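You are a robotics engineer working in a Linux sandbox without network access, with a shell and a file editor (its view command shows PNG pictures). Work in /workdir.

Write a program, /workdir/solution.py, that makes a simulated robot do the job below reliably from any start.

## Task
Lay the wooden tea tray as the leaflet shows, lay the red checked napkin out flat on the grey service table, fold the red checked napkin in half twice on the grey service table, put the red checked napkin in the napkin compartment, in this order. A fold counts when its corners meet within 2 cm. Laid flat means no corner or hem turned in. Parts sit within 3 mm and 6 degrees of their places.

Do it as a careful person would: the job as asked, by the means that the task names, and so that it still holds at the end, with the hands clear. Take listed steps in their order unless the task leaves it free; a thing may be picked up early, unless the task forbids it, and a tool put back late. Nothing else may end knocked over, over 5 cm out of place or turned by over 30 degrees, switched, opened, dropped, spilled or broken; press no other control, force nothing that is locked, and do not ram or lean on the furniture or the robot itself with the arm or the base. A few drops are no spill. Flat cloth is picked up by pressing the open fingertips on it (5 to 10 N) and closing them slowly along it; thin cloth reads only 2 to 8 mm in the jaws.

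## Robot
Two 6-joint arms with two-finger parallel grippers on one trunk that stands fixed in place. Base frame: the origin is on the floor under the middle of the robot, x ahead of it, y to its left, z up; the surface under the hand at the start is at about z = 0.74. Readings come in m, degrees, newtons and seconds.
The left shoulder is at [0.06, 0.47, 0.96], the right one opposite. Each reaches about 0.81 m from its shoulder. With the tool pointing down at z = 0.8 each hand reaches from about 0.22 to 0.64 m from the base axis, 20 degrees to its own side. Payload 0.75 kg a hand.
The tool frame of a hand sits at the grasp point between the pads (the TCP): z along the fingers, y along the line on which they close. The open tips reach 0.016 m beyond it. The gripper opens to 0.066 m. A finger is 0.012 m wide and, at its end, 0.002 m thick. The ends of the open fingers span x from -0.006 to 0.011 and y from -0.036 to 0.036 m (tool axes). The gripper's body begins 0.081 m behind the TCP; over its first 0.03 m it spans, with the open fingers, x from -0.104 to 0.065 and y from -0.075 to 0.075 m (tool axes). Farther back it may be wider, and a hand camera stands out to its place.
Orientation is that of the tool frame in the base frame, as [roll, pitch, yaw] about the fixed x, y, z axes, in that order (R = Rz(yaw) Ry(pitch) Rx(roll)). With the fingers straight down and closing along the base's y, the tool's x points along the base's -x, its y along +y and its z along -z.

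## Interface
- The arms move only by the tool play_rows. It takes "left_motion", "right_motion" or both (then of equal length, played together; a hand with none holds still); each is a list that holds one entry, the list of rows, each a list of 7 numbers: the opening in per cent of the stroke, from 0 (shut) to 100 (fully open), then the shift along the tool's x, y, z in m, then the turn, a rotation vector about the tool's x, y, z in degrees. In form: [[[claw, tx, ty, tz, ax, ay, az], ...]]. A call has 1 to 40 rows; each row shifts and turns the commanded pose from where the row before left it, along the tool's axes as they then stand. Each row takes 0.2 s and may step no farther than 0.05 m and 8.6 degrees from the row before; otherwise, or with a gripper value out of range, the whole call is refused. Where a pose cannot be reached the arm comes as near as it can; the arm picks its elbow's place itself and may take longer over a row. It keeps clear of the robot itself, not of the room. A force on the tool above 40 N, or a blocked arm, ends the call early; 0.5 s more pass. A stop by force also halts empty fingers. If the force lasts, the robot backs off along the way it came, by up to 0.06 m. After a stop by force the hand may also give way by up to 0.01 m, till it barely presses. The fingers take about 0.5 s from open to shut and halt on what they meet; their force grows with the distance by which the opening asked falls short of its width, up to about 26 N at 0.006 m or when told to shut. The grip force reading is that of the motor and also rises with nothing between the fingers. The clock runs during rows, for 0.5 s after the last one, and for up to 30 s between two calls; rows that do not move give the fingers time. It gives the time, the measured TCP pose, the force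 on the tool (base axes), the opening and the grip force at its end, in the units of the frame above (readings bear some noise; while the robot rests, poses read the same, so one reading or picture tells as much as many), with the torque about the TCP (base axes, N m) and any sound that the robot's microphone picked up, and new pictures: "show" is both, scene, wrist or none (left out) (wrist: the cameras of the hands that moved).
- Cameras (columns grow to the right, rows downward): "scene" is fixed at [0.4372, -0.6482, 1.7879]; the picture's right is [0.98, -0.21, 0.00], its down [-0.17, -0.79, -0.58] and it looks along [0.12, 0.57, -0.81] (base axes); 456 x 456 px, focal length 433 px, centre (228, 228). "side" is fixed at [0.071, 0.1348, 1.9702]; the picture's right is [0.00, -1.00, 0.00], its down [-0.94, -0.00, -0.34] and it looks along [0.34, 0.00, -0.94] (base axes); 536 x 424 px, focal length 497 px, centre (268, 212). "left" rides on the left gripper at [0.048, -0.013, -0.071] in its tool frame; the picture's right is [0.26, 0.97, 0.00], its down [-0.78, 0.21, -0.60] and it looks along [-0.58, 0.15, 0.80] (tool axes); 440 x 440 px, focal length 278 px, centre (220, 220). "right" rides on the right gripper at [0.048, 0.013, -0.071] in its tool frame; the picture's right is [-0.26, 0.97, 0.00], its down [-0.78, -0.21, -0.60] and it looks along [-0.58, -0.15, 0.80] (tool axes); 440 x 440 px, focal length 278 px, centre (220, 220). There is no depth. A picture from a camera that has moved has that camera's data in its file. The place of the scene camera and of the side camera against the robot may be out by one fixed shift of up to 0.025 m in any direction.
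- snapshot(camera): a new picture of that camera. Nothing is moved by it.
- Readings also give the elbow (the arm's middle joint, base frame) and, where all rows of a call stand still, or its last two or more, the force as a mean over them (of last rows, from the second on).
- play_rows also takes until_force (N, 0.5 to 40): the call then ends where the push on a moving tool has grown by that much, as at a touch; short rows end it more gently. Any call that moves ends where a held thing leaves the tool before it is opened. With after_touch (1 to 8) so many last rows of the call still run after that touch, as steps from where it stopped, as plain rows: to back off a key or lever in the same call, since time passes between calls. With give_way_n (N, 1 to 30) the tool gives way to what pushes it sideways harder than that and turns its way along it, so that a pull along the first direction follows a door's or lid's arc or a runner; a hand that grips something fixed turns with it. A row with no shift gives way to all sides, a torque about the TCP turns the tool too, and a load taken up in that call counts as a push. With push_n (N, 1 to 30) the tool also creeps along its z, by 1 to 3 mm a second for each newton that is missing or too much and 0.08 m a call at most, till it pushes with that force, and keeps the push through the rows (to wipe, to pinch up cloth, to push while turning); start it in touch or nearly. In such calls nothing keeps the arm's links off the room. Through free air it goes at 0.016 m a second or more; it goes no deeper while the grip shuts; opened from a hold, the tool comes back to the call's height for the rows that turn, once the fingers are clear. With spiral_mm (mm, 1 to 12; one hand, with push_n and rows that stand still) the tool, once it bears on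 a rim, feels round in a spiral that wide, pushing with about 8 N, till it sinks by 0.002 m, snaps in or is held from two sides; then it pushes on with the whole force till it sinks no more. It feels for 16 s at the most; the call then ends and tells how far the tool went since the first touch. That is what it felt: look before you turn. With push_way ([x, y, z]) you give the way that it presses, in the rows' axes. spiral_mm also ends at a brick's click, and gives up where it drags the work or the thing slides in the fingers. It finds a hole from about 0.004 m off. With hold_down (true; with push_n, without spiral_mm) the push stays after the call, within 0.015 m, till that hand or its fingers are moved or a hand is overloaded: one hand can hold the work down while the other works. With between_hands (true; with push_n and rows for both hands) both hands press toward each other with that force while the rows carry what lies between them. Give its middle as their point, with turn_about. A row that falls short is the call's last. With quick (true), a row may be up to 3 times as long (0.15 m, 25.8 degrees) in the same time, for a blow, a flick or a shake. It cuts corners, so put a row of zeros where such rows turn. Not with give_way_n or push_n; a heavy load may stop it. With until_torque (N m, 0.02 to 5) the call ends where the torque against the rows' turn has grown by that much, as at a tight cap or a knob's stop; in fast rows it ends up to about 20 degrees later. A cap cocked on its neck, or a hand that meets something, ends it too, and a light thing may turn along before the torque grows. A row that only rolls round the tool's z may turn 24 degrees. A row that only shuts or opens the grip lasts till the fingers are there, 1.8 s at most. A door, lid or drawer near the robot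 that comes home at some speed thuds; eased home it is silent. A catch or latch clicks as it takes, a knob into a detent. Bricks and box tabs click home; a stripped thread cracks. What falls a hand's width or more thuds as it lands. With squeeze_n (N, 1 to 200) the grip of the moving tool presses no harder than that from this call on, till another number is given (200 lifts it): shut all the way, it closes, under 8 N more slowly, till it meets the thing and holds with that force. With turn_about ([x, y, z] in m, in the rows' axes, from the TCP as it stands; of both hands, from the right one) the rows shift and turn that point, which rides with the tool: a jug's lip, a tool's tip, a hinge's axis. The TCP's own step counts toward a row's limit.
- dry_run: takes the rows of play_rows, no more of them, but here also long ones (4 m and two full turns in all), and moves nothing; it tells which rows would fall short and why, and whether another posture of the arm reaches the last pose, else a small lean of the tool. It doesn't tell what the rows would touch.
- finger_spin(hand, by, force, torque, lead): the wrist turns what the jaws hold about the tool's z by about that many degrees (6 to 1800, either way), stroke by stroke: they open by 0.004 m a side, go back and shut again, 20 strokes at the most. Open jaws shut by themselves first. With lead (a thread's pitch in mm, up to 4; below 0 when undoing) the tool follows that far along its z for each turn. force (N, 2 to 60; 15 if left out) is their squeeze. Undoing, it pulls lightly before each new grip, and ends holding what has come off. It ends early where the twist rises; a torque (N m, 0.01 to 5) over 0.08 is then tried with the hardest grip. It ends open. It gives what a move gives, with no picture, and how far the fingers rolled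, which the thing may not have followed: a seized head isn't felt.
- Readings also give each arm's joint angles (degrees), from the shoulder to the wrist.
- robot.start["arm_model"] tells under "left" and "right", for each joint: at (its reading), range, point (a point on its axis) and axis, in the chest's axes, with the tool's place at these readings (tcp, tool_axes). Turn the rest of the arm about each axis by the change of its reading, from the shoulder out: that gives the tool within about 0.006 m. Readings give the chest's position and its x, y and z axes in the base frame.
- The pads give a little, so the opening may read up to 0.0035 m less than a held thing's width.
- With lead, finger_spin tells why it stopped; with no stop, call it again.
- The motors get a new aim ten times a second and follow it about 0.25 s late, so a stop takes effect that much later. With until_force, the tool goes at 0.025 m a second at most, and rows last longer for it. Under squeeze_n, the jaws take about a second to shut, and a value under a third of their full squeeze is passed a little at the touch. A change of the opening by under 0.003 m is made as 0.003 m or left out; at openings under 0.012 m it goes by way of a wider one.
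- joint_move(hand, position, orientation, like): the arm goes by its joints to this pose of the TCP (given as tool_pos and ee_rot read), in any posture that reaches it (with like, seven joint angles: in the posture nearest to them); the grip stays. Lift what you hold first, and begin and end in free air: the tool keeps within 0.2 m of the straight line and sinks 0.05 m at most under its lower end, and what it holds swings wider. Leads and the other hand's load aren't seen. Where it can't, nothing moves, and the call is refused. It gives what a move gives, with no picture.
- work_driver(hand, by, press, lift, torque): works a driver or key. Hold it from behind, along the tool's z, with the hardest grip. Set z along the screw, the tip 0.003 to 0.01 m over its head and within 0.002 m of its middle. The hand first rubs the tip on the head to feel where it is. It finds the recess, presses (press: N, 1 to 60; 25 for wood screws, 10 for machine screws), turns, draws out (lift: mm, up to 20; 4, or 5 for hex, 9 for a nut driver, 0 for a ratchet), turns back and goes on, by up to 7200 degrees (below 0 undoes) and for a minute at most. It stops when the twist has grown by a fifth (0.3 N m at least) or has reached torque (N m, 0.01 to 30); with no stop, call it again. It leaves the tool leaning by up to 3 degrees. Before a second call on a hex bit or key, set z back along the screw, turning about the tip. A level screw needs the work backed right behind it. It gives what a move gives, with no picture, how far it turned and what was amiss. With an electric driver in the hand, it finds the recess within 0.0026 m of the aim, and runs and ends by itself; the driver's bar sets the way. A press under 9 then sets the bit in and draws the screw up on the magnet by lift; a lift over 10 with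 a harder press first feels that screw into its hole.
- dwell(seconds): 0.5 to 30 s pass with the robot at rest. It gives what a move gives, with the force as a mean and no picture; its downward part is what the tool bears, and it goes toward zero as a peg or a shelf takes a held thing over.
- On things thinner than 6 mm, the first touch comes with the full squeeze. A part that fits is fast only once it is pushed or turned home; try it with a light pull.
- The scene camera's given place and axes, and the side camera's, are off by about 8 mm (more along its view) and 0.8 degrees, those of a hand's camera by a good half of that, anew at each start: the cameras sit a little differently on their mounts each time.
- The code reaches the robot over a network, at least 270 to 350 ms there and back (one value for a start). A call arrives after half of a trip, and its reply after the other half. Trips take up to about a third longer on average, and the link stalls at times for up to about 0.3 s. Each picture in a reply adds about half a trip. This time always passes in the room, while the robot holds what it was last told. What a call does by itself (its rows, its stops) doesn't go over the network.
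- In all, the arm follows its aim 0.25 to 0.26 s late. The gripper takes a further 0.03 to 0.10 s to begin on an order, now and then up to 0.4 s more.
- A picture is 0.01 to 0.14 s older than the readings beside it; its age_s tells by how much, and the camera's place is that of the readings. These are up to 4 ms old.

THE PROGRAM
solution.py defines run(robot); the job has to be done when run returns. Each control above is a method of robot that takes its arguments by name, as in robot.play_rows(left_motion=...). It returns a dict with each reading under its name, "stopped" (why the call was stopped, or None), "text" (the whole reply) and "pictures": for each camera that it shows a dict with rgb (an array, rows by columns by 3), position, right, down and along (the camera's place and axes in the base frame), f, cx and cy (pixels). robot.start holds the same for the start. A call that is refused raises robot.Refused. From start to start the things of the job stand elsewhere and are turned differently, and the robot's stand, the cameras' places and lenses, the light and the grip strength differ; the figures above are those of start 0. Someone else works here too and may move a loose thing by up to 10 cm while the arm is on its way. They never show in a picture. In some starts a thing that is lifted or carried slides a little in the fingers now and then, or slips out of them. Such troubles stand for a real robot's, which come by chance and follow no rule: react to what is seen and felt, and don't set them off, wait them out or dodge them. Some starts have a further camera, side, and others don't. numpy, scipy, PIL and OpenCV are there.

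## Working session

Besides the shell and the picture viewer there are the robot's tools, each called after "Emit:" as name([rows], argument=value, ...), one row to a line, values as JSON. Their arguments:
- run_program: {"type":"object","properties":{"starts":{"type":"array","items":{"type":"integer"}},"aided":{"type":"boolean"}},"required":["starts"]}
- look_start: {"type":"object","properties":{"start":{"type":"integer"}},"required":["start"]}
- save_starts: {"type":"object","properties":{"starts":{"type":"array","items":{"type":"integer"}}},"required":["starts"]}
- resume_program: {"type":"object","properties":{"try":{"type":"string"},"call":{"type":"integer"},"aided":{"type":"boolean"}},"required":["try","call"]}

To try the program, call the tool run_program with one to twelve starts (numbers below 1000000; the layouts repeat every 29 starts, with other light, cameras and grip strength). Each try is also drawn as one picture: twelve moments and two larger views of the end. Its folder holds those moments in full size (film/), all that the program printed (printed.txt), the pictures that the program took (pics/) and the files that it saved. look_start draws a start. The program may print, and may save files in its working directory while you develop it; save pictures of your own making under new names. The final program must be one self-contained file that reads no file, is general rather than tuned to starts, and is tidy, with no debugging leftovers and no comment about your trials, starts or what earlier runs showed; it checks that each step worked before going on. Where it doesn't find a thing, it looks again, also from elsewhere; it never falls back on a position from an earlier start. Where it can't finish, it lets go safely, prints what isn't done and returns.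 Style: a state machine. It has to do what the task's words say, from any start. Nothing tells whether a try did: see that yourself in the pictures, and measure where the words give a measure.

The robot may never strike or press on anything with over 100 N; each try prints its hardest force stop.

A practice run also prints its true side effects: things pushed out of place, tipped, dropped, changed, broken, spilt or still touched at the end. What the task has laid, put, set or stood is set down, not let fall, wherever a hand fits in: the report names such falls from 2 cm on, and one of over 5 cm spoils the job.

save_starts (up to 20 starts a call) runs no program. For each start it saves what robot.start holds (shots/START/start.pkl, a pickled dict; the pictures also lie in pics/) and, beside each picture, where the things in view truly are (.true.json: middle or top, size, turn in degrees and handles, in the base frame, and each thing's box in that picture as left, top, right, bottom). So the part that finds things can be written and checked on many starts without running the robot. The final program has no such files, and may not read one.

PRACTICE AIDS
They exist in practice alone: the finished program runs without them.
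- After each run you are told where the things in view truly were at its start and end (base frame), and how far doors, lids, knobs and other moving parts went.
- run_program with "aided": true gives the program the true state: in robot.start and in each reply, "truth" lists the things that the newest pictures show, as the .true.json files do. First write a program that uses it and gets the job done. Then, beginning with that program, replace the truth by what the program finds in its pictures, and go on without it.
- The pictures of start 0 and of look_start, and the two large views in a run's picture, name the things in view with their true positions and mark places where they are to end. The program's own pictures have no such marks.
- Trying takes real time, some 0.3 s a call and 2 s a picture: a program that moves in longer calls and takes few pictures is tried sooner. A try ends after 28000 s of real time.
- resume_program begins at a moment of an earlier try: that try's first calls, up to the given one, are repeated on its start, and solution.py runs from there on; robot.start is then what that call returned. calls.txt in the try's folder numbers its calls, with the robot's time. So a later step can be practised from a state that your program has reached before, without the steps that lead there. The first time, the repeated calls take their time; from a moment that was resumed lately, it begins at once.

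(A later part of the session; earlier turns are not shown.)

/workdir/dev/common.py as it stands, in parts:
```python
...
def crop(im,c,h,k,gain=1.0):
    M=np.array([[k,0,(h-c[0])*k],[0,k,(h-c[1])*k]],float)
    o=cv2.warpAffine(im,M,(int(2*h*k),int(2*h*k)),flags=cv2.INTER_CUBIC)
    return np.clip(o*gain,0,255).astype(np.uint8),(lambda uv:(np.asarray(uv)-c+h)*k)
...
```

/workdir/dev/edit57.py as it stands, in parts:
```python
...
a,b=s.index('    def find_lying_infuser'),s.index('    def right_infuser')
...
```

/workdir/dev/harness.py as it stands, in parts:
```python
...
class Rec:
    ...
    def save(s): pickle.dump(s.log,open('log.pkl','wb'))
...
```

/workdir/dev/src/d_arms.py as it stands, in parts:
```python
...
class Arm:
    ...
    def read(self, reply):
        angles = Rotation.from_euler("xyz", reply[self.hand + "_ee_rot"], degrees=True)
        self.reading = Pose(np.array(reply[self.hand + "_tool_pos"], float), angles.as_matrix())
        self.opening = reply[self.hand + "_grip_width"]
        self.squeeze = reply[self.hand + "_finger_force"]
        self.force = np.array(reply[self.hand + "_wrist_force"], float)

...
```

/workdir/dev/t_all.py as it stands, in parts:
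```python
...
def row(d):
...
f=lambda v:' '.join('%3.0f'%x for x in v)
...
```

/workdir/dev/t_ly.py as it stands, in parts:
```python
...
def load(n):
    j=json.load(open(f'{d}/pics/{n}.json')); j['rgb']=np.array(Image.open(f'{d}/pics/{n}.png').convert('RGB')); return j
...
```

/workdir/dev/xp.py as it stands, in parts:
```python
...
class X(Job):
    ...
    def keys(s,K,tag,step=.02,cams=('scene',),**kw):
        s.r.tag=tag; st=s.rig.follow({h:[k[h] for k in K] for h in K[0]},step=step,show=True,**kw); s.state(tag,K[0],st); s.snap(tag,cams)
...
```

```bash
cd /workdir/dev; grep -n "TWO_LAYERS\|DOUBLE_WAD\|EMPTY_PINCH\|THINNEST_HOLD\|^WAD" -r src | head -20; cat src/k_cloth.py; cat /workdir/runs/057_start273/calls.txt | tail -80 | cut -c1-200
```

```text
src/k_cloth.py:5:THINNEST_HOLD = 0.0007
src/k_cloth.py:6:EMPTY_PINCH = 0.0011
src/k_cloth.py:7:TWO_LAYERS = 0.0033     # a pinch that holds both layers is at least so thick
src/k_cloth.py:8:WAD = 0.0048            # a single layer that is thicker has bunched up
src/k_cloth.py:9:DOUBLE_WAD = {"left": 0.0048, "right": 0.0065}      # the same for the crease, and for the two loose edges
src/l_folder.py:153:        if min(rig[hand].opening for hand in HANDS) < EMPTY_PINCH or not sound:
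src/l_folder.py:162:        if min(self.rig[hand].opening for hand in hands) < THINNEST_HOLD:
src/l_folder.py:223:        sound = not choosy or (all(pinch_thickness(rig[hand]) < DOUBLE_WAD[hand] for hand in HANDS) and even())
src/l_folder.py:225:        if sound and rig["right"].opening > EMPTY_PINCH and pinch_thickness(rig["right"]) < TWO_LAYERS:


# ---------------------------------------------------------------- pressing and pinching cloth

THINNEST_HOLD = 0.0007
EMPTY_PINCH = 0.0011
TWO_LAYERS = 0.0033     # a pinch that holds both layers is at least so thick
WAD = 0.0048            # a single layer that is thicker has bunched up
DOUBLE_WAD = {"left": 0.0048, "right": 0.0065}      # the same for the crease, and for the two loose edges


def platform_gap(pose):
    centres, radii = hand_balls(pose, 0.0)
    beyond = np.maximum(centres[:, [0, 2]] - [PLATFORM_FRONT, PLATFORM_TOP], 0)
    return np.min(np.linalg.norm(beyond, axis=1) - radii)


def at_ease(hand, *poses):
    """Whether the arm takes these poses well inside its reach, and clear of the robot's platform."""
    return all(within_reach(hand, pose) and np.all(joints_of(hand, pose)[[2, 4]] > (33, 22))
               and platform_gap(pose) > 0.01 for pose in poses)


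def gap_between(poses):
    """How near the two hands and forearms come to each other."""
    balls = []
    for hand in HANDS:
        waist, elevation = joints_of(hand, poses[hand])[:2]
        elbow = SHOULDERS[hand] + UPPER_ARM * (spin(waist) @ turn([0, -elevation, 0]))[:, 0]
        centres, radii = hand_balls(poses[hand], 0.024)
        balls.append((np.r_[centres, np.linspace(centres[len(HAND_BALLS) - 1], elbow, 8)], np.r_[radii, 8 * [0.035]]))
    (left, left_radii), (right, right_radii) = balls
    return np.min(np.linalg.norm(left[:, None] - right, axis=2) - left_radii[:, None] - right_radii)


def reaching(hand, point, axes):
    """The finger ends at a point, with the hand tipped from these axes no more than the arm's reach demands."""
    hinge = np.cross(unit(level(point - SHOULDERS[hand])), UP)
    poses = [Pose(point - tipped @ TIP, tipped)
             for tipped in (turn(hinge * angle) @ axes for angle in sorted(range(-60, 61, 2), key=abs))]
    return next((pose for pose in poses if within_reach(hand, pose)), poses[0])


@dataclass
class Span:
    """Both hands on one line over the table, the left one ahead along its bearing, the jaws closing across it."""
    centre: np.ndarray
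    bearing: float
    length: float
    leans: tuple
    cameras_inward: tuple = (False, False)

    def outward(self, hand):
        return heading(self.bearing) * (1 if hand == "left" else -1)

    def end(self, hand, height=0.0):
        return at_height(self.centre + self.length / 2 * self.outward(hand), TABLE_Z + height)

    def through(self, left, right):
        return replace(self, centre=(left + right) / 2, bearing=bearing(left - right), length=norm(level(left - right)))

    def upright(self, hand, height=0.0):
        """A hand's pose at its end of the line, with both fingertips equally high."""
        index, outward = HANDS.index(hand), self.outward(hand)
        lean = self.leans[index]
        return standing_on(self.end(hand, height), facing(bearing(outward), -lean) if self.cameras_inward[index]
                           else facing(bearing(-outward), lean))

    def pose(self, hand, height, roll=0.0):
        """The same, rolled about the line as nearly by the given angle as the arm allows."""
        def allowed(pose):
            joints = joints_of(hand, pose)
            return within_reach(hand, pose) and platform_gap(pose) > 0.014 and joints[4] > 24 and abs(joints[5]) < 150

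        upright = self.upright(hand, height)
        rolled = [upright.turned(turn(angle * heading(self.bearing)), self.end(hand, height))
                  for angle in sorted(range(-60, 61), key=lambda angle: abs(angle - roll))]
        return next(chain(filter(allowed, rolled), (pose for pose in rolled if within_reach(hand, pose))), upright)

    def poses(self, height):
        return {hand: self.pose(hand, height) for hand in HANDS}

    def leaning(self):
        """The same span with the least leans that keep the hands in reach and apart."""
        for leans in sorted(product(range(-20, 21, 2), range(8, 45, 2)), key=lambda pair: np.hypot(pair[0] - 4, pair[1])):
            tried = replace(self, leans=leans)
            poses = {hand: tried.upright(hand) for hand in HANDS}
            if all(at_ease(hand, pose, pose.raised(0.055)) for hand, pose in poses.items()) and gap_between(poses) > 0.014:
                return tried
        raise Trouble("the hands can't both get at the napkin")


def pinch_thickness(arm):
    """The opening of the shut jaws, with what the squeeze has pressed out of it."""
    return arm.opening + 0.000036 * arm.squeeze


def toe_of(arm):
    return arm.pose(toe(arm.pose.R))


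def fingertip_heights(arm):
    return toe_of(arm)[2] + arm.pose.R[2, 1] * arm.opening * np.array([-0.5, 0.5])


def finger_slope(arm):
    return np.degrees(arm.pose.R[2, 1])


def press_down(rig, goals, push):
    """Sets the fingertips on the cloth; gives the options that keep them pressed on it."""
    rig.settle({hand: goal.raised(0.014) for hand, goal in goals.items()}, within=0.0015, tries=2)
    paths = {}
    for hand, goal in goals.items():
        outward = unit(level(goal.p - SHOULDERS[hand]))
        braced = goal.turned(turn(0.8 * np.cross(UP, outward)), goal(TIP))
        paths[hand] = [goal.raised(0.006), braced.shifted(-0.003 * outward - 0.004 * UP)]
    rig.follow(paths, step=0.005, rest=1)
    pressed = {"push_n": push, "push_way": unit(sum(-goal.R[2] for goal in goals.values())).tolist()}
    rig.play({hand: 3 * [still(rig[hand].claw)] for hand in goals}, **pressed)
    return pressed


def land(rig, goals, push, across, miss, allowed):
    """Presses the hands down, and again a little aside, till each misses its line by no more than is allowed."""
    aims = dict(goals)
    for tries_left in (3, 2, 1, 0):
        pressed = press_down(rig, aims, push)
        misses = {hand: miss(hand) for hand in goals}
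        print('   land',*['%.1f'%(1000*m) for m in misses.values()])  # DEV
        if not tries_left or all(abs(misses[hand]) < allowed[hand] for hand in goals):
            break
        aims = {hand: aims[hand].shifted(-0.7 * np.clip(misses[hand], -0.005, 0.005) * across) for hand in goals}
        rig.follow({hand: [rig[hand].pose.raised(0.014)] for hand in goals}, step=0.01)
    balance(rig, goals, pressed)
    return pressed


def rock(rig, angles, pressed):
    rows = {}
    for hand, angle in angles.items():
        axes, rest = rig[hand].pose.R, still(rig[hand].claw)
        roll = axes.T @ unit(np.cross(axes[:, 1], UP)) * angle
        rows[hand] = [[rest[0], *(toe(axes) - turn(roll) @ toe(axes)), *roll], rest, rest]
    rig.play(rows, **pressed)


def balance(rig, hands, pressed):
    """Rocks the pressed hands onto one fingertip and then the other, and levels them so that both bear."""
    heights = {hand: [] for hand in hands}
    for finger, slope in enumerate((1.8, -1.8)):
        rock(rig, {hand: slope - finger_slope(rig[hand]) for hand in hands}, pressed)
        for hand in hands:
            heights[hand].append(fingertip_heights(rig[hand])[finger])
    level_at = {hand: np.clip(np.degrees(np.diff(heights[hand])[0] / rig[hand].opening), -1.3, 1.3) for hand in hands}
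    for attempt in range(3):
        errors = {hand: level_at[hand] - finger_slope(rig[hand]) for hand in hands}
        if max(map(abs, errors.values())) < 0.15:
            break
        rock(rig, {hand: (error + 0.15 * np.sign(error) * (attempt == 0 or error < 0)) * (abs(error) >= 0.15)
                   for hand, error in errors.items()}, pressed)


def gather(rig, hands, pressed, pinned=np.zeros(3)):
    """Shuts the pressed fingers slowly; the finger on the `pinned` side, if one is given, stays where it is."""
    rows = {}
    for hand in hands:
        widths, toward = np.r_[np.linspace(rig[hand].claw, 0.0125, 8), 0.004, 0.004], rig[hand].pose.R.T @ pinned
        rows[hand] = [[100 * after / FULL_OPENING * (after > 0.01), *toward * (before - after) / 2, 0, 0, 0]
                      for before, after in zip(widths, widths[1:])]
        rig[hand].direction[1] = -1
    rig.play(rows, **pressed)
    if max(rig[hand].opening for hand in hands) > 0.0055:
        rig.grip(hands, 0.0, 2, **pressed)


def spread(rig, hands, pressed):
    """Undoes a pinch: the fingers open on the cloth, drawing it flat again, and are lifted off."""
    rig.grip(hands, 0.014, 1, **pressed)
    rig.grip(hands, 0.06, 7, **pressed)
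    rig.follow({hand: [rig[hand].pose.raised(height) for height in (0.02, 0.12)] for hand in hands}, step=0.015)
203 458.1 s play_rows
204 459.4 s play_rows
205 460.6 s play_rows
206 462.7 s play_rows
207 464.2 s play_rows
208 464.6 s snapshot
209 466.8 s play_rows
210 468.8 s play_rows
211 470.3 s play_rows
212 471.7 s play_rows
213 473.5 s play_rows
214 483.4 s play_rows
215 483.7 s snapshot
216 486.0 s play_rows
217 488.0 s play_rows
218 489.6 s play_rows
219 490.9 s play_rows
220 493.0 s play_rows
221 494.5 s play_rows
222 496.0 s play_rows
223 497.5 s play_rows
224 499.0 s play_rows
225 500.4 s play_rows
226 510.3 s play_rows
227 512.0 s play_rows
228 517.0 s play_rows
229 519.8 s play_rows
230 523.0 s play_rows
231 524.3 s play_rows
232 527.6 s play_rows
233 529.3 s play_rows
234 533.0 s play_rows
235 538.7 s play_rows
236 542.3 s play_rows
237 545.6 s play_rows
238 548.0 s play_rows
239 550.4 s play_rows
240 554.7 s play_rows
241 555.9 s play_rows
242 558.0 s play_rows
243 559.5 s play_rows
244 561.0 s play_rows
245 562.5 s play_rows
246 564.0 s play_rows
247 565.5 s play_rows
248 571.0 s play_rows
249 573.7 s play_rows
250 576.8 s play_rows
251 580.2 s play_rows
252 583.7 s play_rows
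253 590.1 s play_rows
254 594.4 s play_rows
255 595.7 s play_rows
256 597.7 s play_rows
257 599.2 s play_rows
258 600.3 s play_rows
259 601.8 s play_rows
260 603.1 s play_rows
261 604.9 s play_rows
262 606.2 s play_rows
263 608.5 s play_rows
264 611.2 s play_rows
265 612.5 s play_rows
266 615.2 s play_rows
267 617.4 s play_rows
268 621.3 s play_rows
269 623.0 s play_rows
270 626.7 s play_rows
271 630.5 s play_rows
272 632.9 s play_rows
273 636.5 s play_rows
274 641.8 s play_rows
275 643.1 s play_rows
276 645.2 s play_rows
277 646.6 s play_rows
278 648.5 s play_rows
279 651.4 s play_rows
280 653.8 s play_rows
281 657.3 s play_rows
282 662.0 s play_rows
```

```bash
cd /workdir/runs; ls 050_start205 050_start205/pics | head -60; cat 050_start205/out.txt | cut -c1-160 | head -60; cat /workdir/dev/t_all.py | head -60; cat /workdir/dev/n1.py
```

```text
050_start205:
calls.txt
film
film.png
log.pkl
out.txt
pics
printed.txt
solution.py

050_start205/pics:
000_left.json
000_left.png
000_right.json
000_right.png
000_scene.json
000_scene.png
000_side.json
000_side.png
002_left.json
002_left.png
002_right.json
002_right.png
004_left.json
004_left.png
004_right.json
004_right.png
005_left.json
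005_left.png
005_right.json
005_right.png
016_left.json
016_left.png
016_right.json
016_right.png
018_left.json
018_left.png
018_right.json
018_right.png
019_left.json
019_left.png
019_right.json
019_right.png
020_left.json
020_left.png
020_right.json
020_right.png
022_left.json
022_left.png
022_right.json
022_right.png
025_left.json
025_left.png
025_right.json
025_right.png
047_left.json
047_left.png
047_right.json
047_right.png
050_left.json
  saw6 c 411,12 yaw 10 size 333,333 sides 325,324,324,330 area 0.995 hid 0.00 | T c 414,11 top 2 open 1.0 sides 323,323,323,323
   drag left -111,135 0 by -16,3
   drag right -111,-135 0 by -67,-1
  saw10 c 373,-4 yaw 1 size 334,327 sides 325,320,320,323 area 0.983 hid 0.00 | T c 375,-4 top 3 open 1.0 sides 323,320,319,324
   end left reach 11.5 strip 3.0 offset 1.0 1
   end right reach 18.0 strip 25.0 offset -3.2 1
   land -0.6 0.7
   shut w 30 37 drift 0 0
  saw2 c 374,60 yaw 1 size 176,324 sides 153,320,160,312 area 0.495 hid 0.00 | T c 379,58 top 31 open 0.52 2,2 | -1,7
   end left reach -0.5 strip 20.5 offset -3.5 1
   end right reach 15.0 strip 14.5 offset 3.3 1
   provoke [ 0.31  0.   -0.95] [ 0.42  0.   -0.91]
   land 1.3 1.9
   land -3.2 -0.8
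   land -1.2 -1.6
   land 2.8 1.4
   balanced 2.8 3.4 along -0.5 1.6 (6, 18)
   shut w 19 22 drift 0 0
   stripes 17,-28
   thick 30 force 23
   again w 48 5
  ! gap 7
  ! gap 9
   held w 19 44
  saw2 c 374,69 yaw -3 size 163,164 sides 139,163,160,162 area 0.240 hid 0.00 | T c 376,65 top 30 open 0.27 -5,4 | 1,2 | 1,-2 MAX 9
  tray 1.00 [[1.1, 0.2, -0.1], [1.1, 0.2, -0.2]]
  saw2 c 319,27 yaw 0 size 165,159 sides 161,146,160,159 area 0.241 hid 0.00 | T c 324,27 top 28 open 0.26 -3,-4 | -1,0 | 1,1 MAX 7
   shovel True gap 21 fw -2 [-0.   -0.07 -1.  ] [-0.   -1.    0.07]
   in [ 2.9 12.4  2.8]
   spine w 26
  saw2 c 323,-307 yaw 0 size 165,159 sides 167,160,154,158 area 0.241 hid 0.00 | T c 326,-306 top 26 open 0.27 -7,-1 | 1,1 | 4,1 MAX 13
  in box 6,-1 tray 1,0
  beyond -12,-35 folded True
  recess 12,3
   pull 10,2 rise 19 [ 0.  0. -1.]
  saw2 c 328,-304 yaw 0 size 164,161 sides 165,159,157,159 area 0.241 hid 0.00 | T c 332,-303 top 24 open 0.27 -7,-1 | 1,1 | 3,1 MAX 12
  in box 11,2 tray 1,0
  beyond -7,-34 folded True
  recess 10,2
   pull 8,1 rise 19 [ 0.  0. -1.]
  saw2 c 333,-300 yaw 0 size 161,164 sides 159,160,158,159 area 0.239 hid 0.00 | T c 336,-300 top 24 open 0.26 -6,0 | 1,1 | 2,1 MAX 10
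  in box 16,5 tray 1,0
  beyond -4,-29 folded True
  recess 8,1
Done.
"""per start: F1 offsets, then a/b offsets (0,3,2,1) on table, after wheel, in tray"""
import sys,glob,pickle,numpy as np,re
from t_stage import *
def row(d):
    S=stages(d); out=open(d+'/out.txt').read(); r={}
    if 'check_first_fold' in S:
        L=pickle.load(open(d+'/log.pkl','rb'))
        N=[t for e in L if e['tag']=='check_first_fold' for t in e.get('truth',[]) if t['name']=='red checked napkin']
        N=[n for n in N if np.linalg.norm(np.subtract(n['own_corners'][0],n['own_corners'][3]))<.1]
        if N:
            C=1000*np.array(N[0]['own_corners'])[:,:2]; r['f1']=np.r_[C[0]-C[3],C[1]-C[2]]
    m=re.findall(r'end right reach \S+ strip (\S+)',out); r['strip']=float(m[-1]) if len(m)>1 else np.nan
    for k,t in (('table','check_second_fold'),('wheel','check_turn'),('s0','stow0'),('s1','stow1'),('s2','stow2'),('s3','stow3'),('s4','stow4'),('tray','check_napkin')):
        if t in S: r[k]=offs(S[t]); r[k+'m']=mx(S[t])
    return r
f=lambda v:' '.join('%3.0f'%x for x in v)
if __name__=='__main__':
    o=[0,3,2,1]
    for run in sys.argv[1:]:
        for d in sorted(glob.glob(f'/workdir/runs/{run}_start*')):
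            r=row(d); s=d[-12:].replace('_start','/')
            if 'f1' in r: s+=' F1 '+f(r['f1'])+' st %2.0f'%r['strip']
            for k in ('table','tray'):
                if k in r: s+=' | a '+f(r[k][o,0])+' b '+f(r[k][o,1])+' M%3.0f'%r[k+'m']
            s+=' | 0-1: '+f([r[k][0,0]-r[k][1,0] for k in ('table','wheel','s0','s1','s2','s3','s4','tray') if k in r])
            print(s)
exec(open('/workdir/dev/dv.py').read())
DEV.napkin_only=True; DEV.verbose=False
DEV.trace=True
```

```bash
cd /workdir/dev; cat dv.py | head -80; cat > t_b.py <<'E'
import sys,glob,pickle,re,numpy as np
from PIL import Image,ImageDraw
rows=[]
for d in sys.argv[1:]:
    d='/workdir/runs/'+d.replace('/','_start')
    L=pickle.load(open(d+'/log.pkl','rb'))
    calls=[l.split() for l in open(d+'/calls.txt')]
    pics=sorted(glob.glob(d+'/pics/*_right.png'))
    nums=[int(p.split('/')[-1][:3]) for p in pics]
    print(d,[(e.get('n'),e['tag'],e['call']) for e in L if e['tag'] in('bite','bitten')][:3], nums)
E
python3 t_b.py 050/205 050/227
```

```text
import os,re,glob,pickle,sys
MOCK=os.getcwd()=='/tmp/mock'
def start_no():
    m=re.search(r'start(\d+)',os.getcwd()); return int(m.group(1)) if m else int(sys.argv[1])
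def mm(v): return ','.join(str(int(round(x*1000))) for x in v)
class DEV:
    redone=0; want_redo=0; u=0
    napkin_only=False; verbose=True
    @staticmethod
    def begin(job):
        if not DEV.napkin_only: return 'find_tray'
        r=job.rig.robot; tray=stored_calibration(job.rig); S=Survey(job.rig); S.marks=[tray]; job.waiter=Waiter(S); job.folder=Folder(job.rig,job.waiter.room)
        for part,n in zip(PARTS,('small steel teapot','tea infuser','teapot lid','clay cup')):
            if n in r.truth: job.waiter.room.parts[part]=Pose(at_height(r.truth[n]['centre'],TABLE_Z))
        job.waiter.laid=[POT,INFUSER,FILLED_POT,LID,CUP]
        job.rig.follow({h:[HOME[h]] for h in HANDS},opening=FULL_OPENING,step=.045)
        return 'check_flat'
    @staticmethod
    def enter(job,state):
        r=job.rig.robot; r.tag=state
        if state=='check_second_fold': DEV.u=90
        if state=='take_napkin': DEV.u=180
        if DEV.verbose: print('STATE',state,'t %.0f'%r.last['time'],'n',r.n)
        return state
    @staticmethod
    def seen(f,cloth,n):
        r=f.rig.robot; N=r.truth.get('red checked napkin')
        s='  saw%d c %s yaw %.0f size %s sides %s area %.3f hid %.2f'%(n,mm(cloth.centre[:2]),cloth.yaw,mm(cloth.size),mm(cloth.sides),cloth.area/NAPKIN_SIDE**2,cloth.hidden.mean())
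        if N: s+=' | '+DEV.truth(r)
        print(s)
    @staticmethod
    def truth(r):
        N=r.truth['red checked napkin']; C=np.array(N['own_corners']); d=np.linalg.norm(C[:,None]-C,axis=2); P=C@spin(-DEV.u).T
        s='T c %s top %d open %s '%(mm(N['centre'][:2]),round(N['top_z']*1000-740),N['lies_open'])
        if d[0,3]<.2: s+='%s | %s'%(mm((P[0]-P[3])[:2]),mm((P[1]-P[2])[:2]))
        else: s+='sides '+mm([d[k,k-1] for k in range(4)])
        if d[0,1]<.2: s+=' | %s MAX %d'%(mm((P[2]-P[3])[:2]),round(d.max()*1000))
        return s
    @staticmethod
    def say(f,tag):
        r=f.rig.robot; r.tag=tag; r.snapshot(camera='scene')
        if r.truth: print('  ',tag,DEV.truth(r))
    @staticmethod
    def shut(f,span):
        if span.length<.2: t=f.rig.robot.tag; f.rig.robot.tag='shut2'; f.rig.robot.snapshot(camera='left'); f.rig.robot.tag=t
    @staticmethod
    def lifted(f,span):
        if span.length<.2: t=f.rig.robot.tag; f.rig.robot.tag='lift2'; f.rig.robot.snapshot(camera='right'); f.rig.robot.tag=t
    deeper=(); trace=False
    @staticmethod
    def provoke(span,far,first):
        return span.through(span.end('left'),span.end('right')+.009*far) if first and start_no() in DEV.deeper else span
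    @staticmethod
    def redo(span):
        if span.length<.2 and DEV.redone<DEV.want_redo: DEV.redone+=1; return True
def stored_calibration(rig):
    for f in sorted(glob.glob(f'/workdir/runs/*_start{start_no()}/log.pkl'))[::-1]:
        try: n=[e['notes'] for e in pickle.load(open(f,'rb')) if isinstance(e,dict) and 'cal' in e.get('notes',{})][-1]
        except Exception: continue
        n2=[e['notes'] for e in pickle.load(open(f,'rb')) if isinstance(e,dict) and 'cal2' in e.get('notes',{})]
        for h in HANDS: a=rig[h]; a.offsets,a.shift,p,R=n['cal'][h]; a.mount=Pose(p,R)
        if n2: n={'cal':n2[-1]['cal2'],'tray':n2[-1]['tray2']}
        for h in HANDS: a=rig[h]; a.offsets,a.shift,p,R=n['cal'][h]; a.mount=Pose(p,R)
        rig.robot.note(cal=n['cal'],tray=n['tray'],cal2=n['cal'],tray2=n['tray']); return Pose(*n['tray'])
    raise Trouble('no calibration')
def _pic(f,tag,cam):
    if not DEV.napkin_only: return
    r=f.rig.robot; t=r.tag; r.tag=tag; r.snapshot(camera=cam); r.tag=t
DEV.pic=staticmethod(_pic)
def _inf(r):
    t=r.truth.get('tea infuser'); return {k:(np.round(v,3).tolist() if not isinstance(v,(str,bool,dict)) else v) for k,v in t.items() if k not in('name','box','boxes')} if t else None
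def _lying(w,hand,pose,score,lead):
    r=w.rig.robot; print('   lying %.0f lead %.0f'%(score,lead),mm(pose([0,0,.024])),'yaw %.0f'%(bearing(pose.R[:,2])%360),_inf(r)['centre'])
def _stand(w,tag,hand):
    r=w.rig.robot; r.tag=tag; r.snapshot(camera='scene'); r.snapshot(camera=hand); print('  ',tag,'w %.1f'%(1000*w.rig[hand].opening),_inf(r))
DEV.lying=staticmethod(_lying); DEV.stand=staticmethod(_stand)
/workdir/runs/050_start205 [(70, 'bite', 'snapshot'), (78, 'bitten', 'snapshot')] [0, 2, 4, 5, 16, 18, 19, 20, 22, 25, 47, 50, 90, 100, 115, 132, 133, 158, 159, 168, 169, 177, 178]
/workdir/runs/050_start227 [(57, 'bite', 'snapshot'), (66, 'bitten', 'snapshot')] [0, 2, 4, 15, 16, 17, 19, 21, 42, 45, 75, 87, 102, 119, 120, 135, 136, 159, 160]
```

```bash
cd /workdir/dev; python3 - <<'E'
import pickle
L=pickle.load(open('/workdir/runs/050_start205/log.pkl','rb'))
e=[e for e in L if e['tag']=='bite'][0]
print({k:(type(v),getattr(v,'shape',None)) for k,v in e.items()})
print(e.get('pictures',{}).keys() if 'pictures' in e else '')
E
ls /workdir/runs/050_start205/pics | tr '\n' ' '; cat sheet.py; ls /workdir/dev/*.py | tr '\n' ' '
```

```text
{'stopped': (<class 'NoneType'>, None), 'text': (<class 'str'>, None), 'taken': (<class 'str'>, None), 'truth': (<class 'list'>, None), 'pictures': (<class 'dict'>, None), 'call': (<class 'str'>, None), 'kw': (<class 'dict'>, None), 'tag': (<class 'str'>, None), 'real': (<class 'float'>, None), 'n': (<class 'int'>, None), 'time': (<class 'float'>, None), 'left_tool_pos': (<class 'list'>, None), 'left_ee_rot': (<class 'list'>, None), 'left_wrist_force': (<class 'list'>, None), 'left_mean force': (<class 'list'>, None), 'left_wrist_torque': (<class 'list'>, None), 'left_grip_width': (<class 'float'>, None), 'left_finger_force': (<class 'float'>,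 None), 'left_joint angles': (<class 'list'>, None), 'left_elbow': (<class 'list'>, None), 'right_tool_pos': (<class 'list'>, None), 'right_ee_rot': (<class 'list'>, None), 'right_wrist_force': (<class 'list'>, None), 'right_mean force': (<class 'list'>, None), 'right_wrist_torque': (<class 'list'>, None), 'right_grip_width': (<class 'float'>, None), 'right_finger_force': (<class 'float'>, None), 'right_joint angles': (<class 'list'>, None), 'right_elbow': (<class 'list'>, None), "right joints allow a turn about the tool's z of": (<class 'list'>, None), 'chest position': (<class 'list'>, None), 'chest axes': (<class 'list'>, None)}
dict_keys(['right'])
000_left.json 000_left.png 000_right.json 000_right.png 000_scene.json 000_scene.png 000_side.json 000_side.png 002_left.json 002_left.png 002_right.json 002_right.png 004_left.json 004_left.png 004_right.json 004_right.png 005_left.json 005_left.png 005_right.json 005_right.png 016_left.json 016_left.png 016_right.json 016_right.png 018_left.json 018_left.png 018_right.json 018_right.png 019_left.json 019_left.png 019_right.json 019_right.png 020_left.json 020_left.png 020_right.json 020_right.png 022_left.json 022_left.png 022_right.json 022_right.png 025_left.json 025_left.png 025_right.json 025_right.png 047_left.json 047_left.png 047_right.json 047_right.png 050_left.json 050_left.png 050_right.json 050_right.png 058_left.json 058_left.png 064_left.json 064_left.png 071_left.json 071_left.png 078_left.json 078_left.png 083_left.json 083_left.png 086_left.json 086_left.png 090_right.json 090_right.png 100_right.json 100_right.png 111_left.json 111_left.png 113_left.json 113_left.png 115_right.json 115_right.png 132_right.json 132_right.png 133_right.json 133_right.png 158_right.json 158_right.png 159_right.json 159_right.png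 168_right.json 168_right.png 169_right.json 169_right.png 177_right.json 177_right.png 178_right.json 178_right.png """sheet.py rundir names... : contact sheet of the program's pictures"""
import sys,glob,os
from PIL import Image,ImageDraw
d=glob.glob('/workdir/runs/'+sys.argv[1].replace('/','_start'))[0]
fs=sorted(glob.glob(d+'/pics/*.png'))
if len(sys.argv)==2: print(' '.join(os.path.basename(f)[:-4] for f in fs)); sys.exit()
sel=[]
for a in sys.argv[2:]:
    if '-' in a:
        lo,hi=map(int,a.split('-')); sel+=[f for f in fs if lo<=int(os.path.basename(f)[:3])<=hi]
    else: sel+=[f for f in fs if os.path.basename(f).startswith(a)]
n=len(sel); c=min(n,4 if n>6 else 3); s=440 if n<=6 else 360
im=Image.new('RGB',(c*s,((n+c-1)//c)*s))
for k,f in enumerate(sel):
    p=Image.open(f).convert('RGB').resize((s,s)); ImageDraw.Draw(p).text((4,4),os.path.basename(f),fill=(255,255,0)); im.paste(p,((k%c)*s,(k//c)*s))
im.save('/workdir/view/a.png')
/workdir/dev/ba2.py /workdir/dev/ba_data.py /workdir/dev/build.py /workdir/dev/calls.py /workdir/dev/common.py /workdir/dev/dv.py /workdir/dev/e1.py /workdir/dev/e2.py /workdir/dev/e3.py /workdir/dev/e55.py /workdir/dev/ed.py /workdir/dev/edit55.py /workdir/dev/edit56.py /workdir/dev/edit57.py /workdir/dev/edit58.py /workdir/dev/err2.py /workdir/dev/err_model.py /workdir/dev/f1.py /workdir/dev/f2search.py /workdir/dev/fingers_ba.py /workdir/dev/fric.py /workdir/dev/harness.py /workdir/dev/hover.py /workdir/dev/jit.py /workdir/dev/kin0.py /workdir/dev/lib.py /workdir/dev/lint.py /workdir/dev/mk.py /workdir/dev/mock.py /workdir/dev/mock2.py /workdir/dev/mock3.py /workdir/dev/n1.py /workdir/dev/oldlib.py /workdir/dev/p1.py /workdir/dev/p2.py /workdir/dev/p3.py /workdir/dev/p4.py /workdir/dev/partdata.py /workdir/dev/phases.py /workdir/dev/probe_base.py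 /workdir/dev/r52.py /workdir/dev/resid.py /workdir/dev/score.py /workdir/dev/sheet.py /workdir/dev/show.py /workdir/dev/shw.py /workdir/dev/slack.py /workdir/dev/slides.py /workdir/dev/t44.py /workdir/dev/t46.py /workdir/dev/t_260.py /workdir/dev/t_abs.py /workdir/dev/t_al.py /workdir/dev/t_all.py /workdir/dev/t_b.py /workdir/dev/t_bias.py /workdir/dev/t_cloth.py /workdir/dev/t_end.py /workdir/dev/t_f1.py /workdir/dev/t_f1r.py /workdir/dev/t_f1v.py /workdir/dev/t_f1w.py /workdir/dev/t_f2.py /workdir/dev/t_far.py /workdir/dev/t_flat.py /workdir/dev/t_flat2.py /workdir/dev/t_gain.py /workdir/dev/t_gap.py /workdir/dev/t_gap2.py /workdir/dev/t_gap3.py /workdir/dev/t_hang.py /workdir/dev/t_held.py /workdir/dev/t_heldpot.py /workdir/dev/t_hem.py /workdir/dev/t_inf.py /workdir/dev/t_lev.py /workdir/dev/t_lid.py /workdir/dev/t_ln.py /workdir/dev/t_ly.py /workdir/dev/t_ly2.py /workdir/dev/t_ly3.py /workdir/dev/t_ly4.py /workdir/dev/t_ly5.py /workdir/dev/t_ly6.py /workdir/dev/t_m.py /workdir/dev/t_mesh.py /workdir/dev/t_near.py /workdir/dev/t_np.py /workdir/dev/t_p2.py /workdir/dev/t_part2.py /workdir/dev/t_pf.py /workdir/dev/t_pl.py /workdir/dev/t_pot.py /workdir/dev/t_rec.py /workdir/dev/t_rec2.py /workdir/dev/t_redo.py /workdir/dev/t_reg.py /workdir/dev/t_reg2.py /workdir/dev/t_rel.py /workdir/dev/t_rel2.py /workdir/dev/t_short.py /workdir/dev/t_shut.py /workdir/dev/t_shut2.py /workdir/dev/t_shut3.py /workdir/dev/t_shut4.py /workdir/dev/t_spot.py /workdir/dev/t_st.py /workdir/dev/t_stage.py /workdir/dev/t_stripe.py /workdir/dev/t_sur.py /workdir/dev/t_tk.py /workdir/dev/t_top_data.py /workdir/dev/t_top_show.py /workdir/dev/t_turn0.py /workdir/dev/t_turn1.py /workdir/dev/t_u2.py /workdir/dev/t_under.py /workdir/dev/t_v.py /workdir/dev/t_w.py /workdir/dev/t_w2.py /workdir/dev/t_w3.py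 /workdir/dev/t_wr.py /workdir/dev/t_yaw.py /workdir/dev/tab.py /workdir/dev/tang.py /workdir/dev/tidy1.py /workdir/dev/tidy2.py /workdir/dev/top.py /workdir/dev/trace.py /workdir/dev/tray_ba.py /workdir/dev/x42.py /workdir/dev/x43.py /workdir/dev/x44.py /workdir/dev/x45.py /workdir/dev/x46.py /workdir/dev/x47.py /workdir/dev/x48.py /workdir/dev/x49.py /workdir/dev/x50.py /workdir/dev/x55.py /workdir/dev/xf.py /workdir/dev/xg.py /workdir/dev/xn.py /workdir/dev/xo.py /workdir/dev/xp.py /workdir/dev/xq.py /workdir/dev/xr.py /workdir/dev/xs.py /workdir/dev/xt.py /workdir/dev/xu.py /workdir/dev/xv.py /workdir/dev/xw.py /workdir/dev/xx.py /workdir/dev/zoom.py 
```

```bash
cd /workdir/dev; cat > t_b.py <<'E'
import sys,glob,pickle,re,numpy as np,io,cv2
from PIL import Image,ImageDraw
ims=[]
def rgb(p):
    x=p['rgb'] if isinstance(p,dict) else p
    if isinstance(x,(bytes,bytearray)): return Image.open(io.BytesIO(x)).convert('RGB')
    x=np.asarray(x)
    if x.ndim==1: return Image.open(io.BytesIO(x.tobytes())).convert('RGB')
    return Image.fromarray(x)
for d0 in sys.argv[1:]:
    d='/workdir/runs/'+d0.replace('/','_start')
    L=pickle.load(open(d+'/log.pkl','rb'))
    out=open(d+'/out.txt').read()
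    t=re.findall(r'again w (\d+ \d+)',out); th=re.findall(r'thick (\d+)',out)
    b=[k for k,e in enumerate(L) if e['tag']=='bite'][0]
    pre=[e for e in L[:b] if 'right' in e.get('pictures',{})][-1]
    for e,lab in ((pre,'pre'),(L[b],'bite %s'%th),([e for e in L if e['tag']=='bitten'][0],'bitten %s'%t)):
        im=rgb(e['pictures']['right']).crop((70,60,400,300)); ImageDraw.Draw(im).text((3,3),d0+' '+lab,fill=(255,255,0)); ims.append(im)
n=len(ims); c=6 if n>12 else 3
W=Image.new('RGB',(c*330,((n+c-1)//c)*240))
for k,im in enumerate(ims): W.paste(im,((k%c)*330,(k//c)*240))
W.save('/workdir/view/a.png')
E
python3 t_b.py 050/205 050/224 049/206 049/214
```

```text
Traceback (most recent call last):
  File "/workdir/dev/t_b.py", line 18, in <module>
    im=rgb(e['pictures']['right']).crop((70,60,400,300)); ImageDraw.Draw(im).text((3,3),d0+' '+lab,fill=(255,255,0)); ims.append(im)
       ~~~^^^^^^^^^^^^^^^^^^^^^^^^
  File "/workdir/dev/t_b.py", line 5, in rgb
    x=p['rgb'] if isinstance(p,dict) else p
      ~^^^^^^^
KeyError: 'rgb'
```

View /workdir/view/a.png

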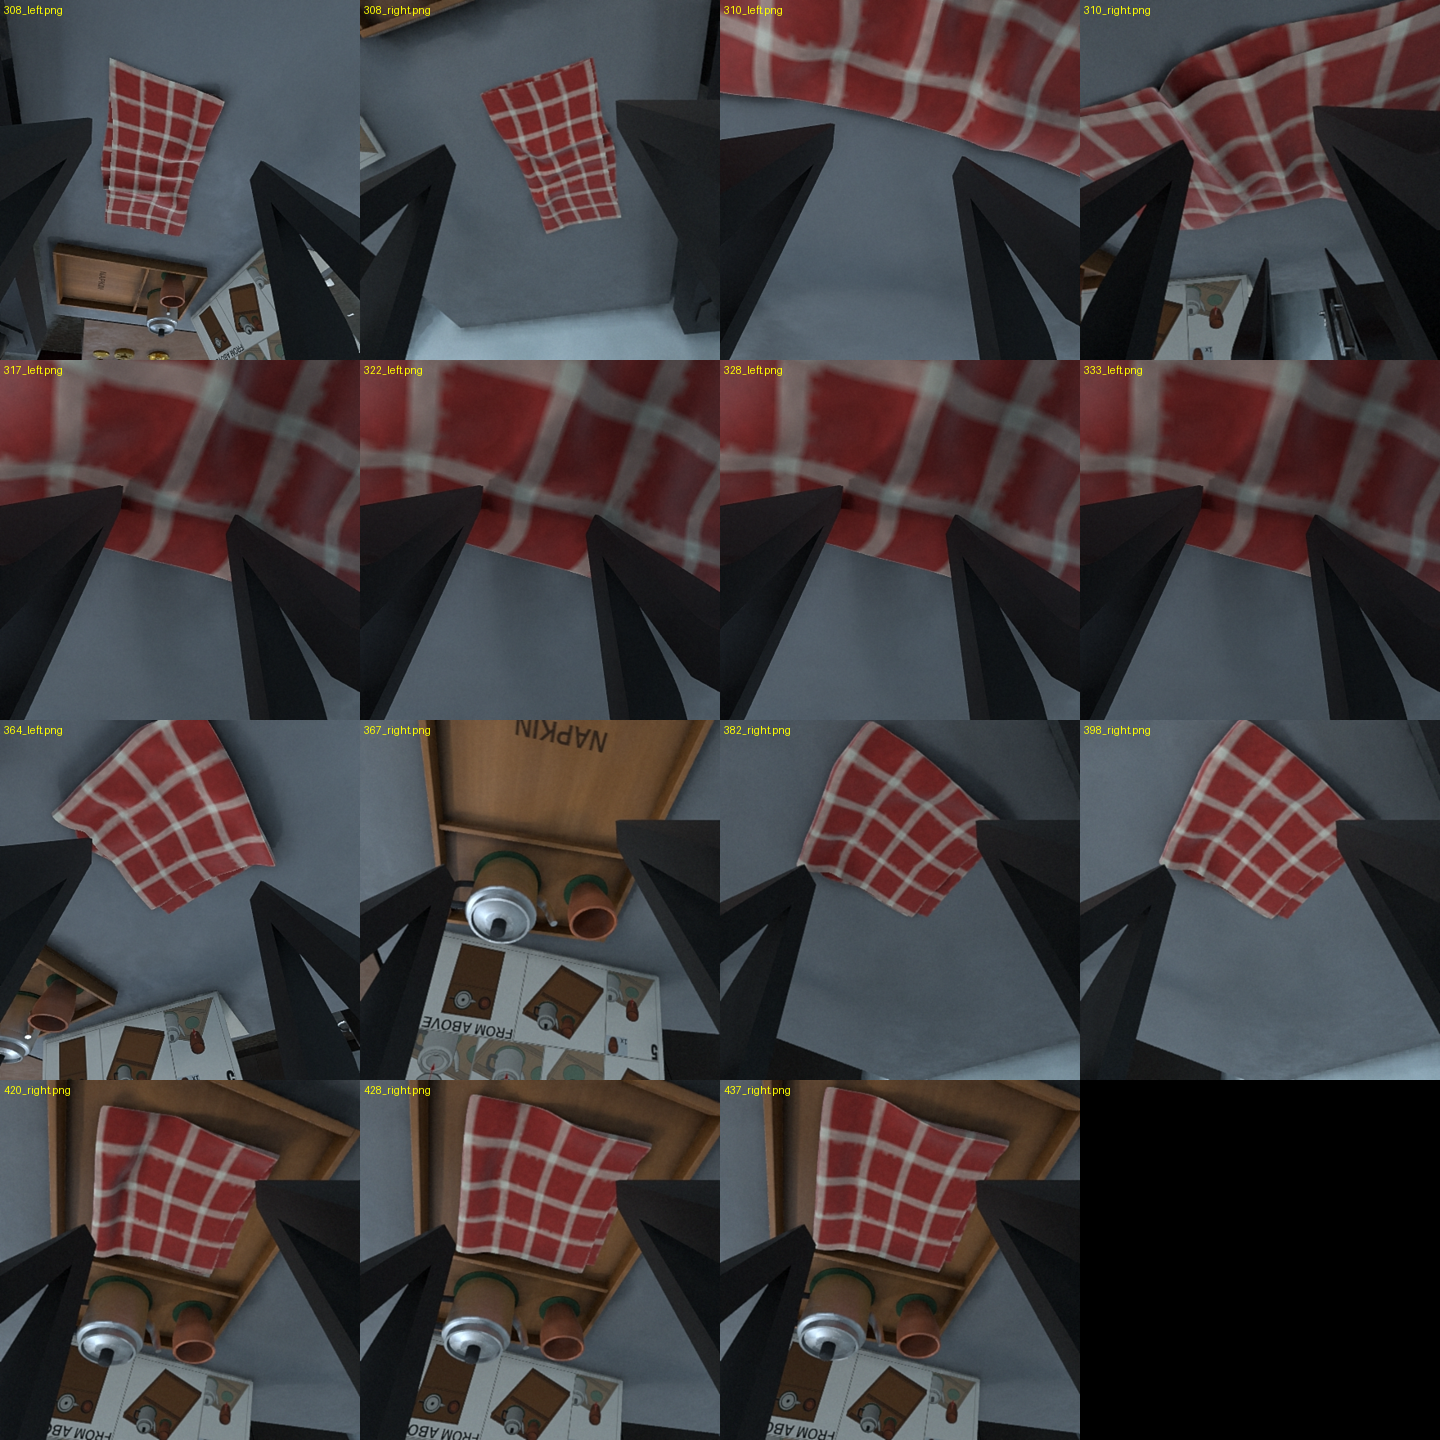

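```bash
cd /workdir/dev; python3 - <<'E'
import pickle
L=pickle.load(open('/workdir/runs/050_start205/log.pkl','rb'))
e=[e for e in L if e['tag']=='bite'][0]
print({k:(type(v),len(v) if hasattr(v,'__len__') else v) for k,v in e['pictures']['right'].items()})
E
grep -n "def " common.py | head -20
```

```text
{'position': (<class 'numpy.ndarray'>, 3), 'right': (<class 'numpy.ndarray'>, 3), 'down': (<class 'numpy.ndarray'>, 3), 'along': (<class 'numpy.ndarray'>, 3), 'f': (<class 'float'>, 278.2), 'cx': (<class 'float'>, 220.0), 'cy': (<class 'float'>, 220.0), 'age_s': (<class 'float'>, 0.026), 'png': (<class 'numpy.ndarray'>, 263982)}
3:def load(s):
5:def truth(s):
10:def sheet(ims, cols, path, labels=None, scale=1):
21:def proj(p,X):
24:def back(p,uv,z):
28:def circ(c,r,z,n=64):
30:def crop(im,c,h,k,gain=1.0):
34:def dots(im,uv,col=(255,255,0),r=1):
37:def ortho(p,x0,x1,y0,y1,z,res=0.001):
42:def readlog(path):
50:def views(L,lib,h):
64:def truths(L):
70:def draw(v,pts,k=1,gain=1.3,c=None,h=220,mask=False):
76:def scatter(x,y,c=None,w=260,h=220,title=''):
83:def rig_of(L,lib):
```

```bash
cd /workdir/dev; sed -i "s/x=p\['rgb'\] if isinstance(p,dict) else p/x=p['png']/" t_b.py; python3 t_b.py 050/205 050/224 049/206 049/214
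```

```text
(no output)
```

View /workdir/view/a.png

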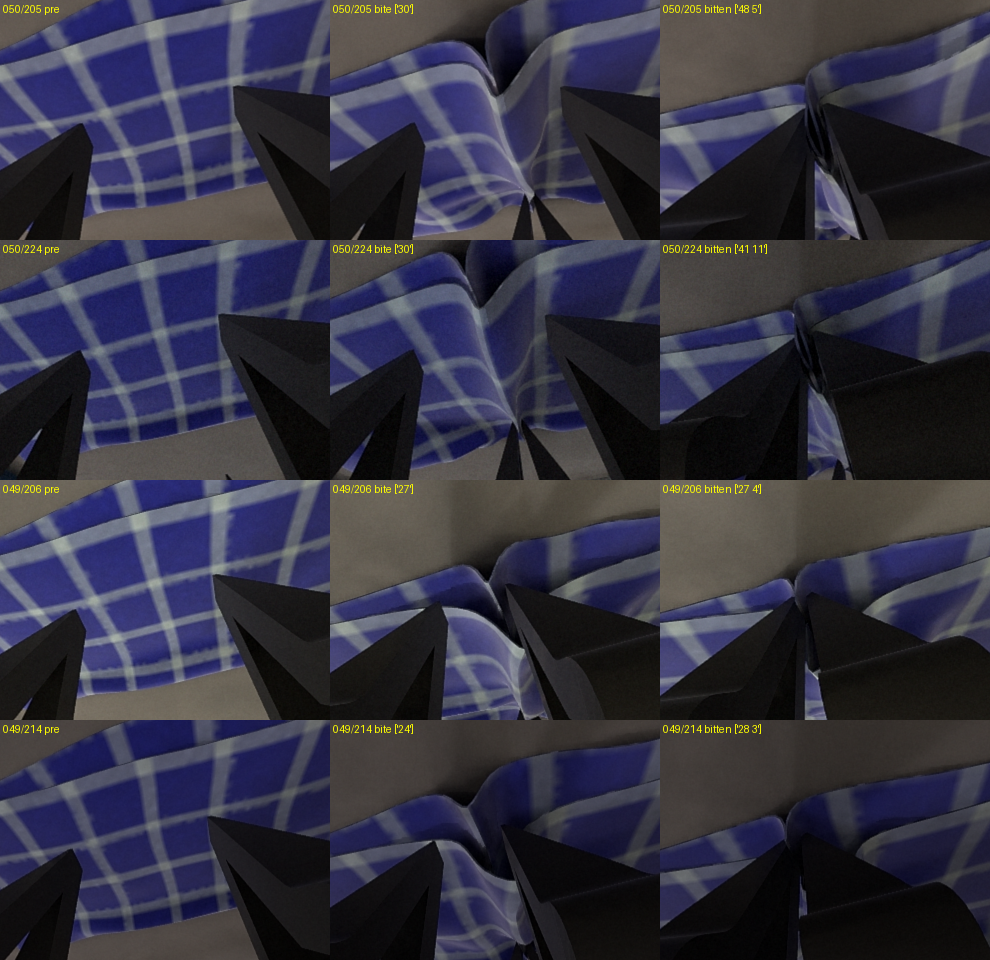

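```bash
cd /workdir/dev; cat > t_thin.py <<'E'
import sys,glob,re
from t_all import *
R=[]
for run in range(36,57):
    for d in sorted(glob.glob(f'/workdir/runs/{run:03d}_start*')):
        try: r=row(d); out=open(d+'/out.txt').read(); src=open(d+'/solution.py').read()
        except Exception: continue
        L=pickle.load(open(d+'/log.pkl','rb')); es=[e for e in L if e['tag'] in('fold_again','bite') and e['call']=='play_rows']
        g=[k for k,e in enumerate(es) if 'right_motion' in e['kw'] and e['kw']['right_motion'][0][-1][0]==0 and 'push_n' in e['kw']]
        g=[k for k in g if k+1 not in g]
        if not g: continue
        e=es[g[0]]; t=lambda e,h:1e4*e[h+'_grip_width']+.36*e[h+'_finger_force']
        st=re.findall(r'end right reach (\S+) strip (\S+)',out)[1:]
        b=re.findall(r'balanced (\S+) (\S+) along (\S+) (\S+) \((\S+), (\S+)\)',out)
        if not b or not st: continue
        inset=re.findall(r'inset = (.*)',src); pm=re.findall(r'PINCH_MARGIN = (\S+)',src)
        R.append((run,int(d[-3:]) if d[-3:].isdigit() else int(d[-2:]),t(e,'left'),t(e,'right'),float(st[0][1]),*map(float,b[0]),len(g),r.get('tablem',np.nan),r.get('traym',np.nan),(pm or inset)[-1], 'provoke' in out, r.get('f1')))
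for x in R: print('%03d/%d L%.0f R%.0f st %.1f miss %.1f %.1f along %.1f %.1f lean %.0f %.0f n%d M %.0f %.0f'%x[:14],x[14][:40],'P'*x[15],f(x[16]) if x[16] is not None else '')
pickle.dump(R,open('/tmp/thin.pkl','wb'))
E
python3 t_thin.py
```

```text
Traceback (most recent call last):
  File "/workdir/dev/t_thin.py", line 17, in <module>
    R.append((run,int(d[-3:]) if d[-3:].isdigit() else int(d[-2:]),t(e,'left'),t(e,'right'),float(st[0][1]),*map(float,b[0]),len(g),r.get('tablem',np.nan),r.get('traym',np.nan),(pm or inset)[-1], 'provoke' in out, r.get('f1')))
                                                                                                                                                                                 ~~~~~~~~~~~~~^^^^
IndexError: list index out of range
```

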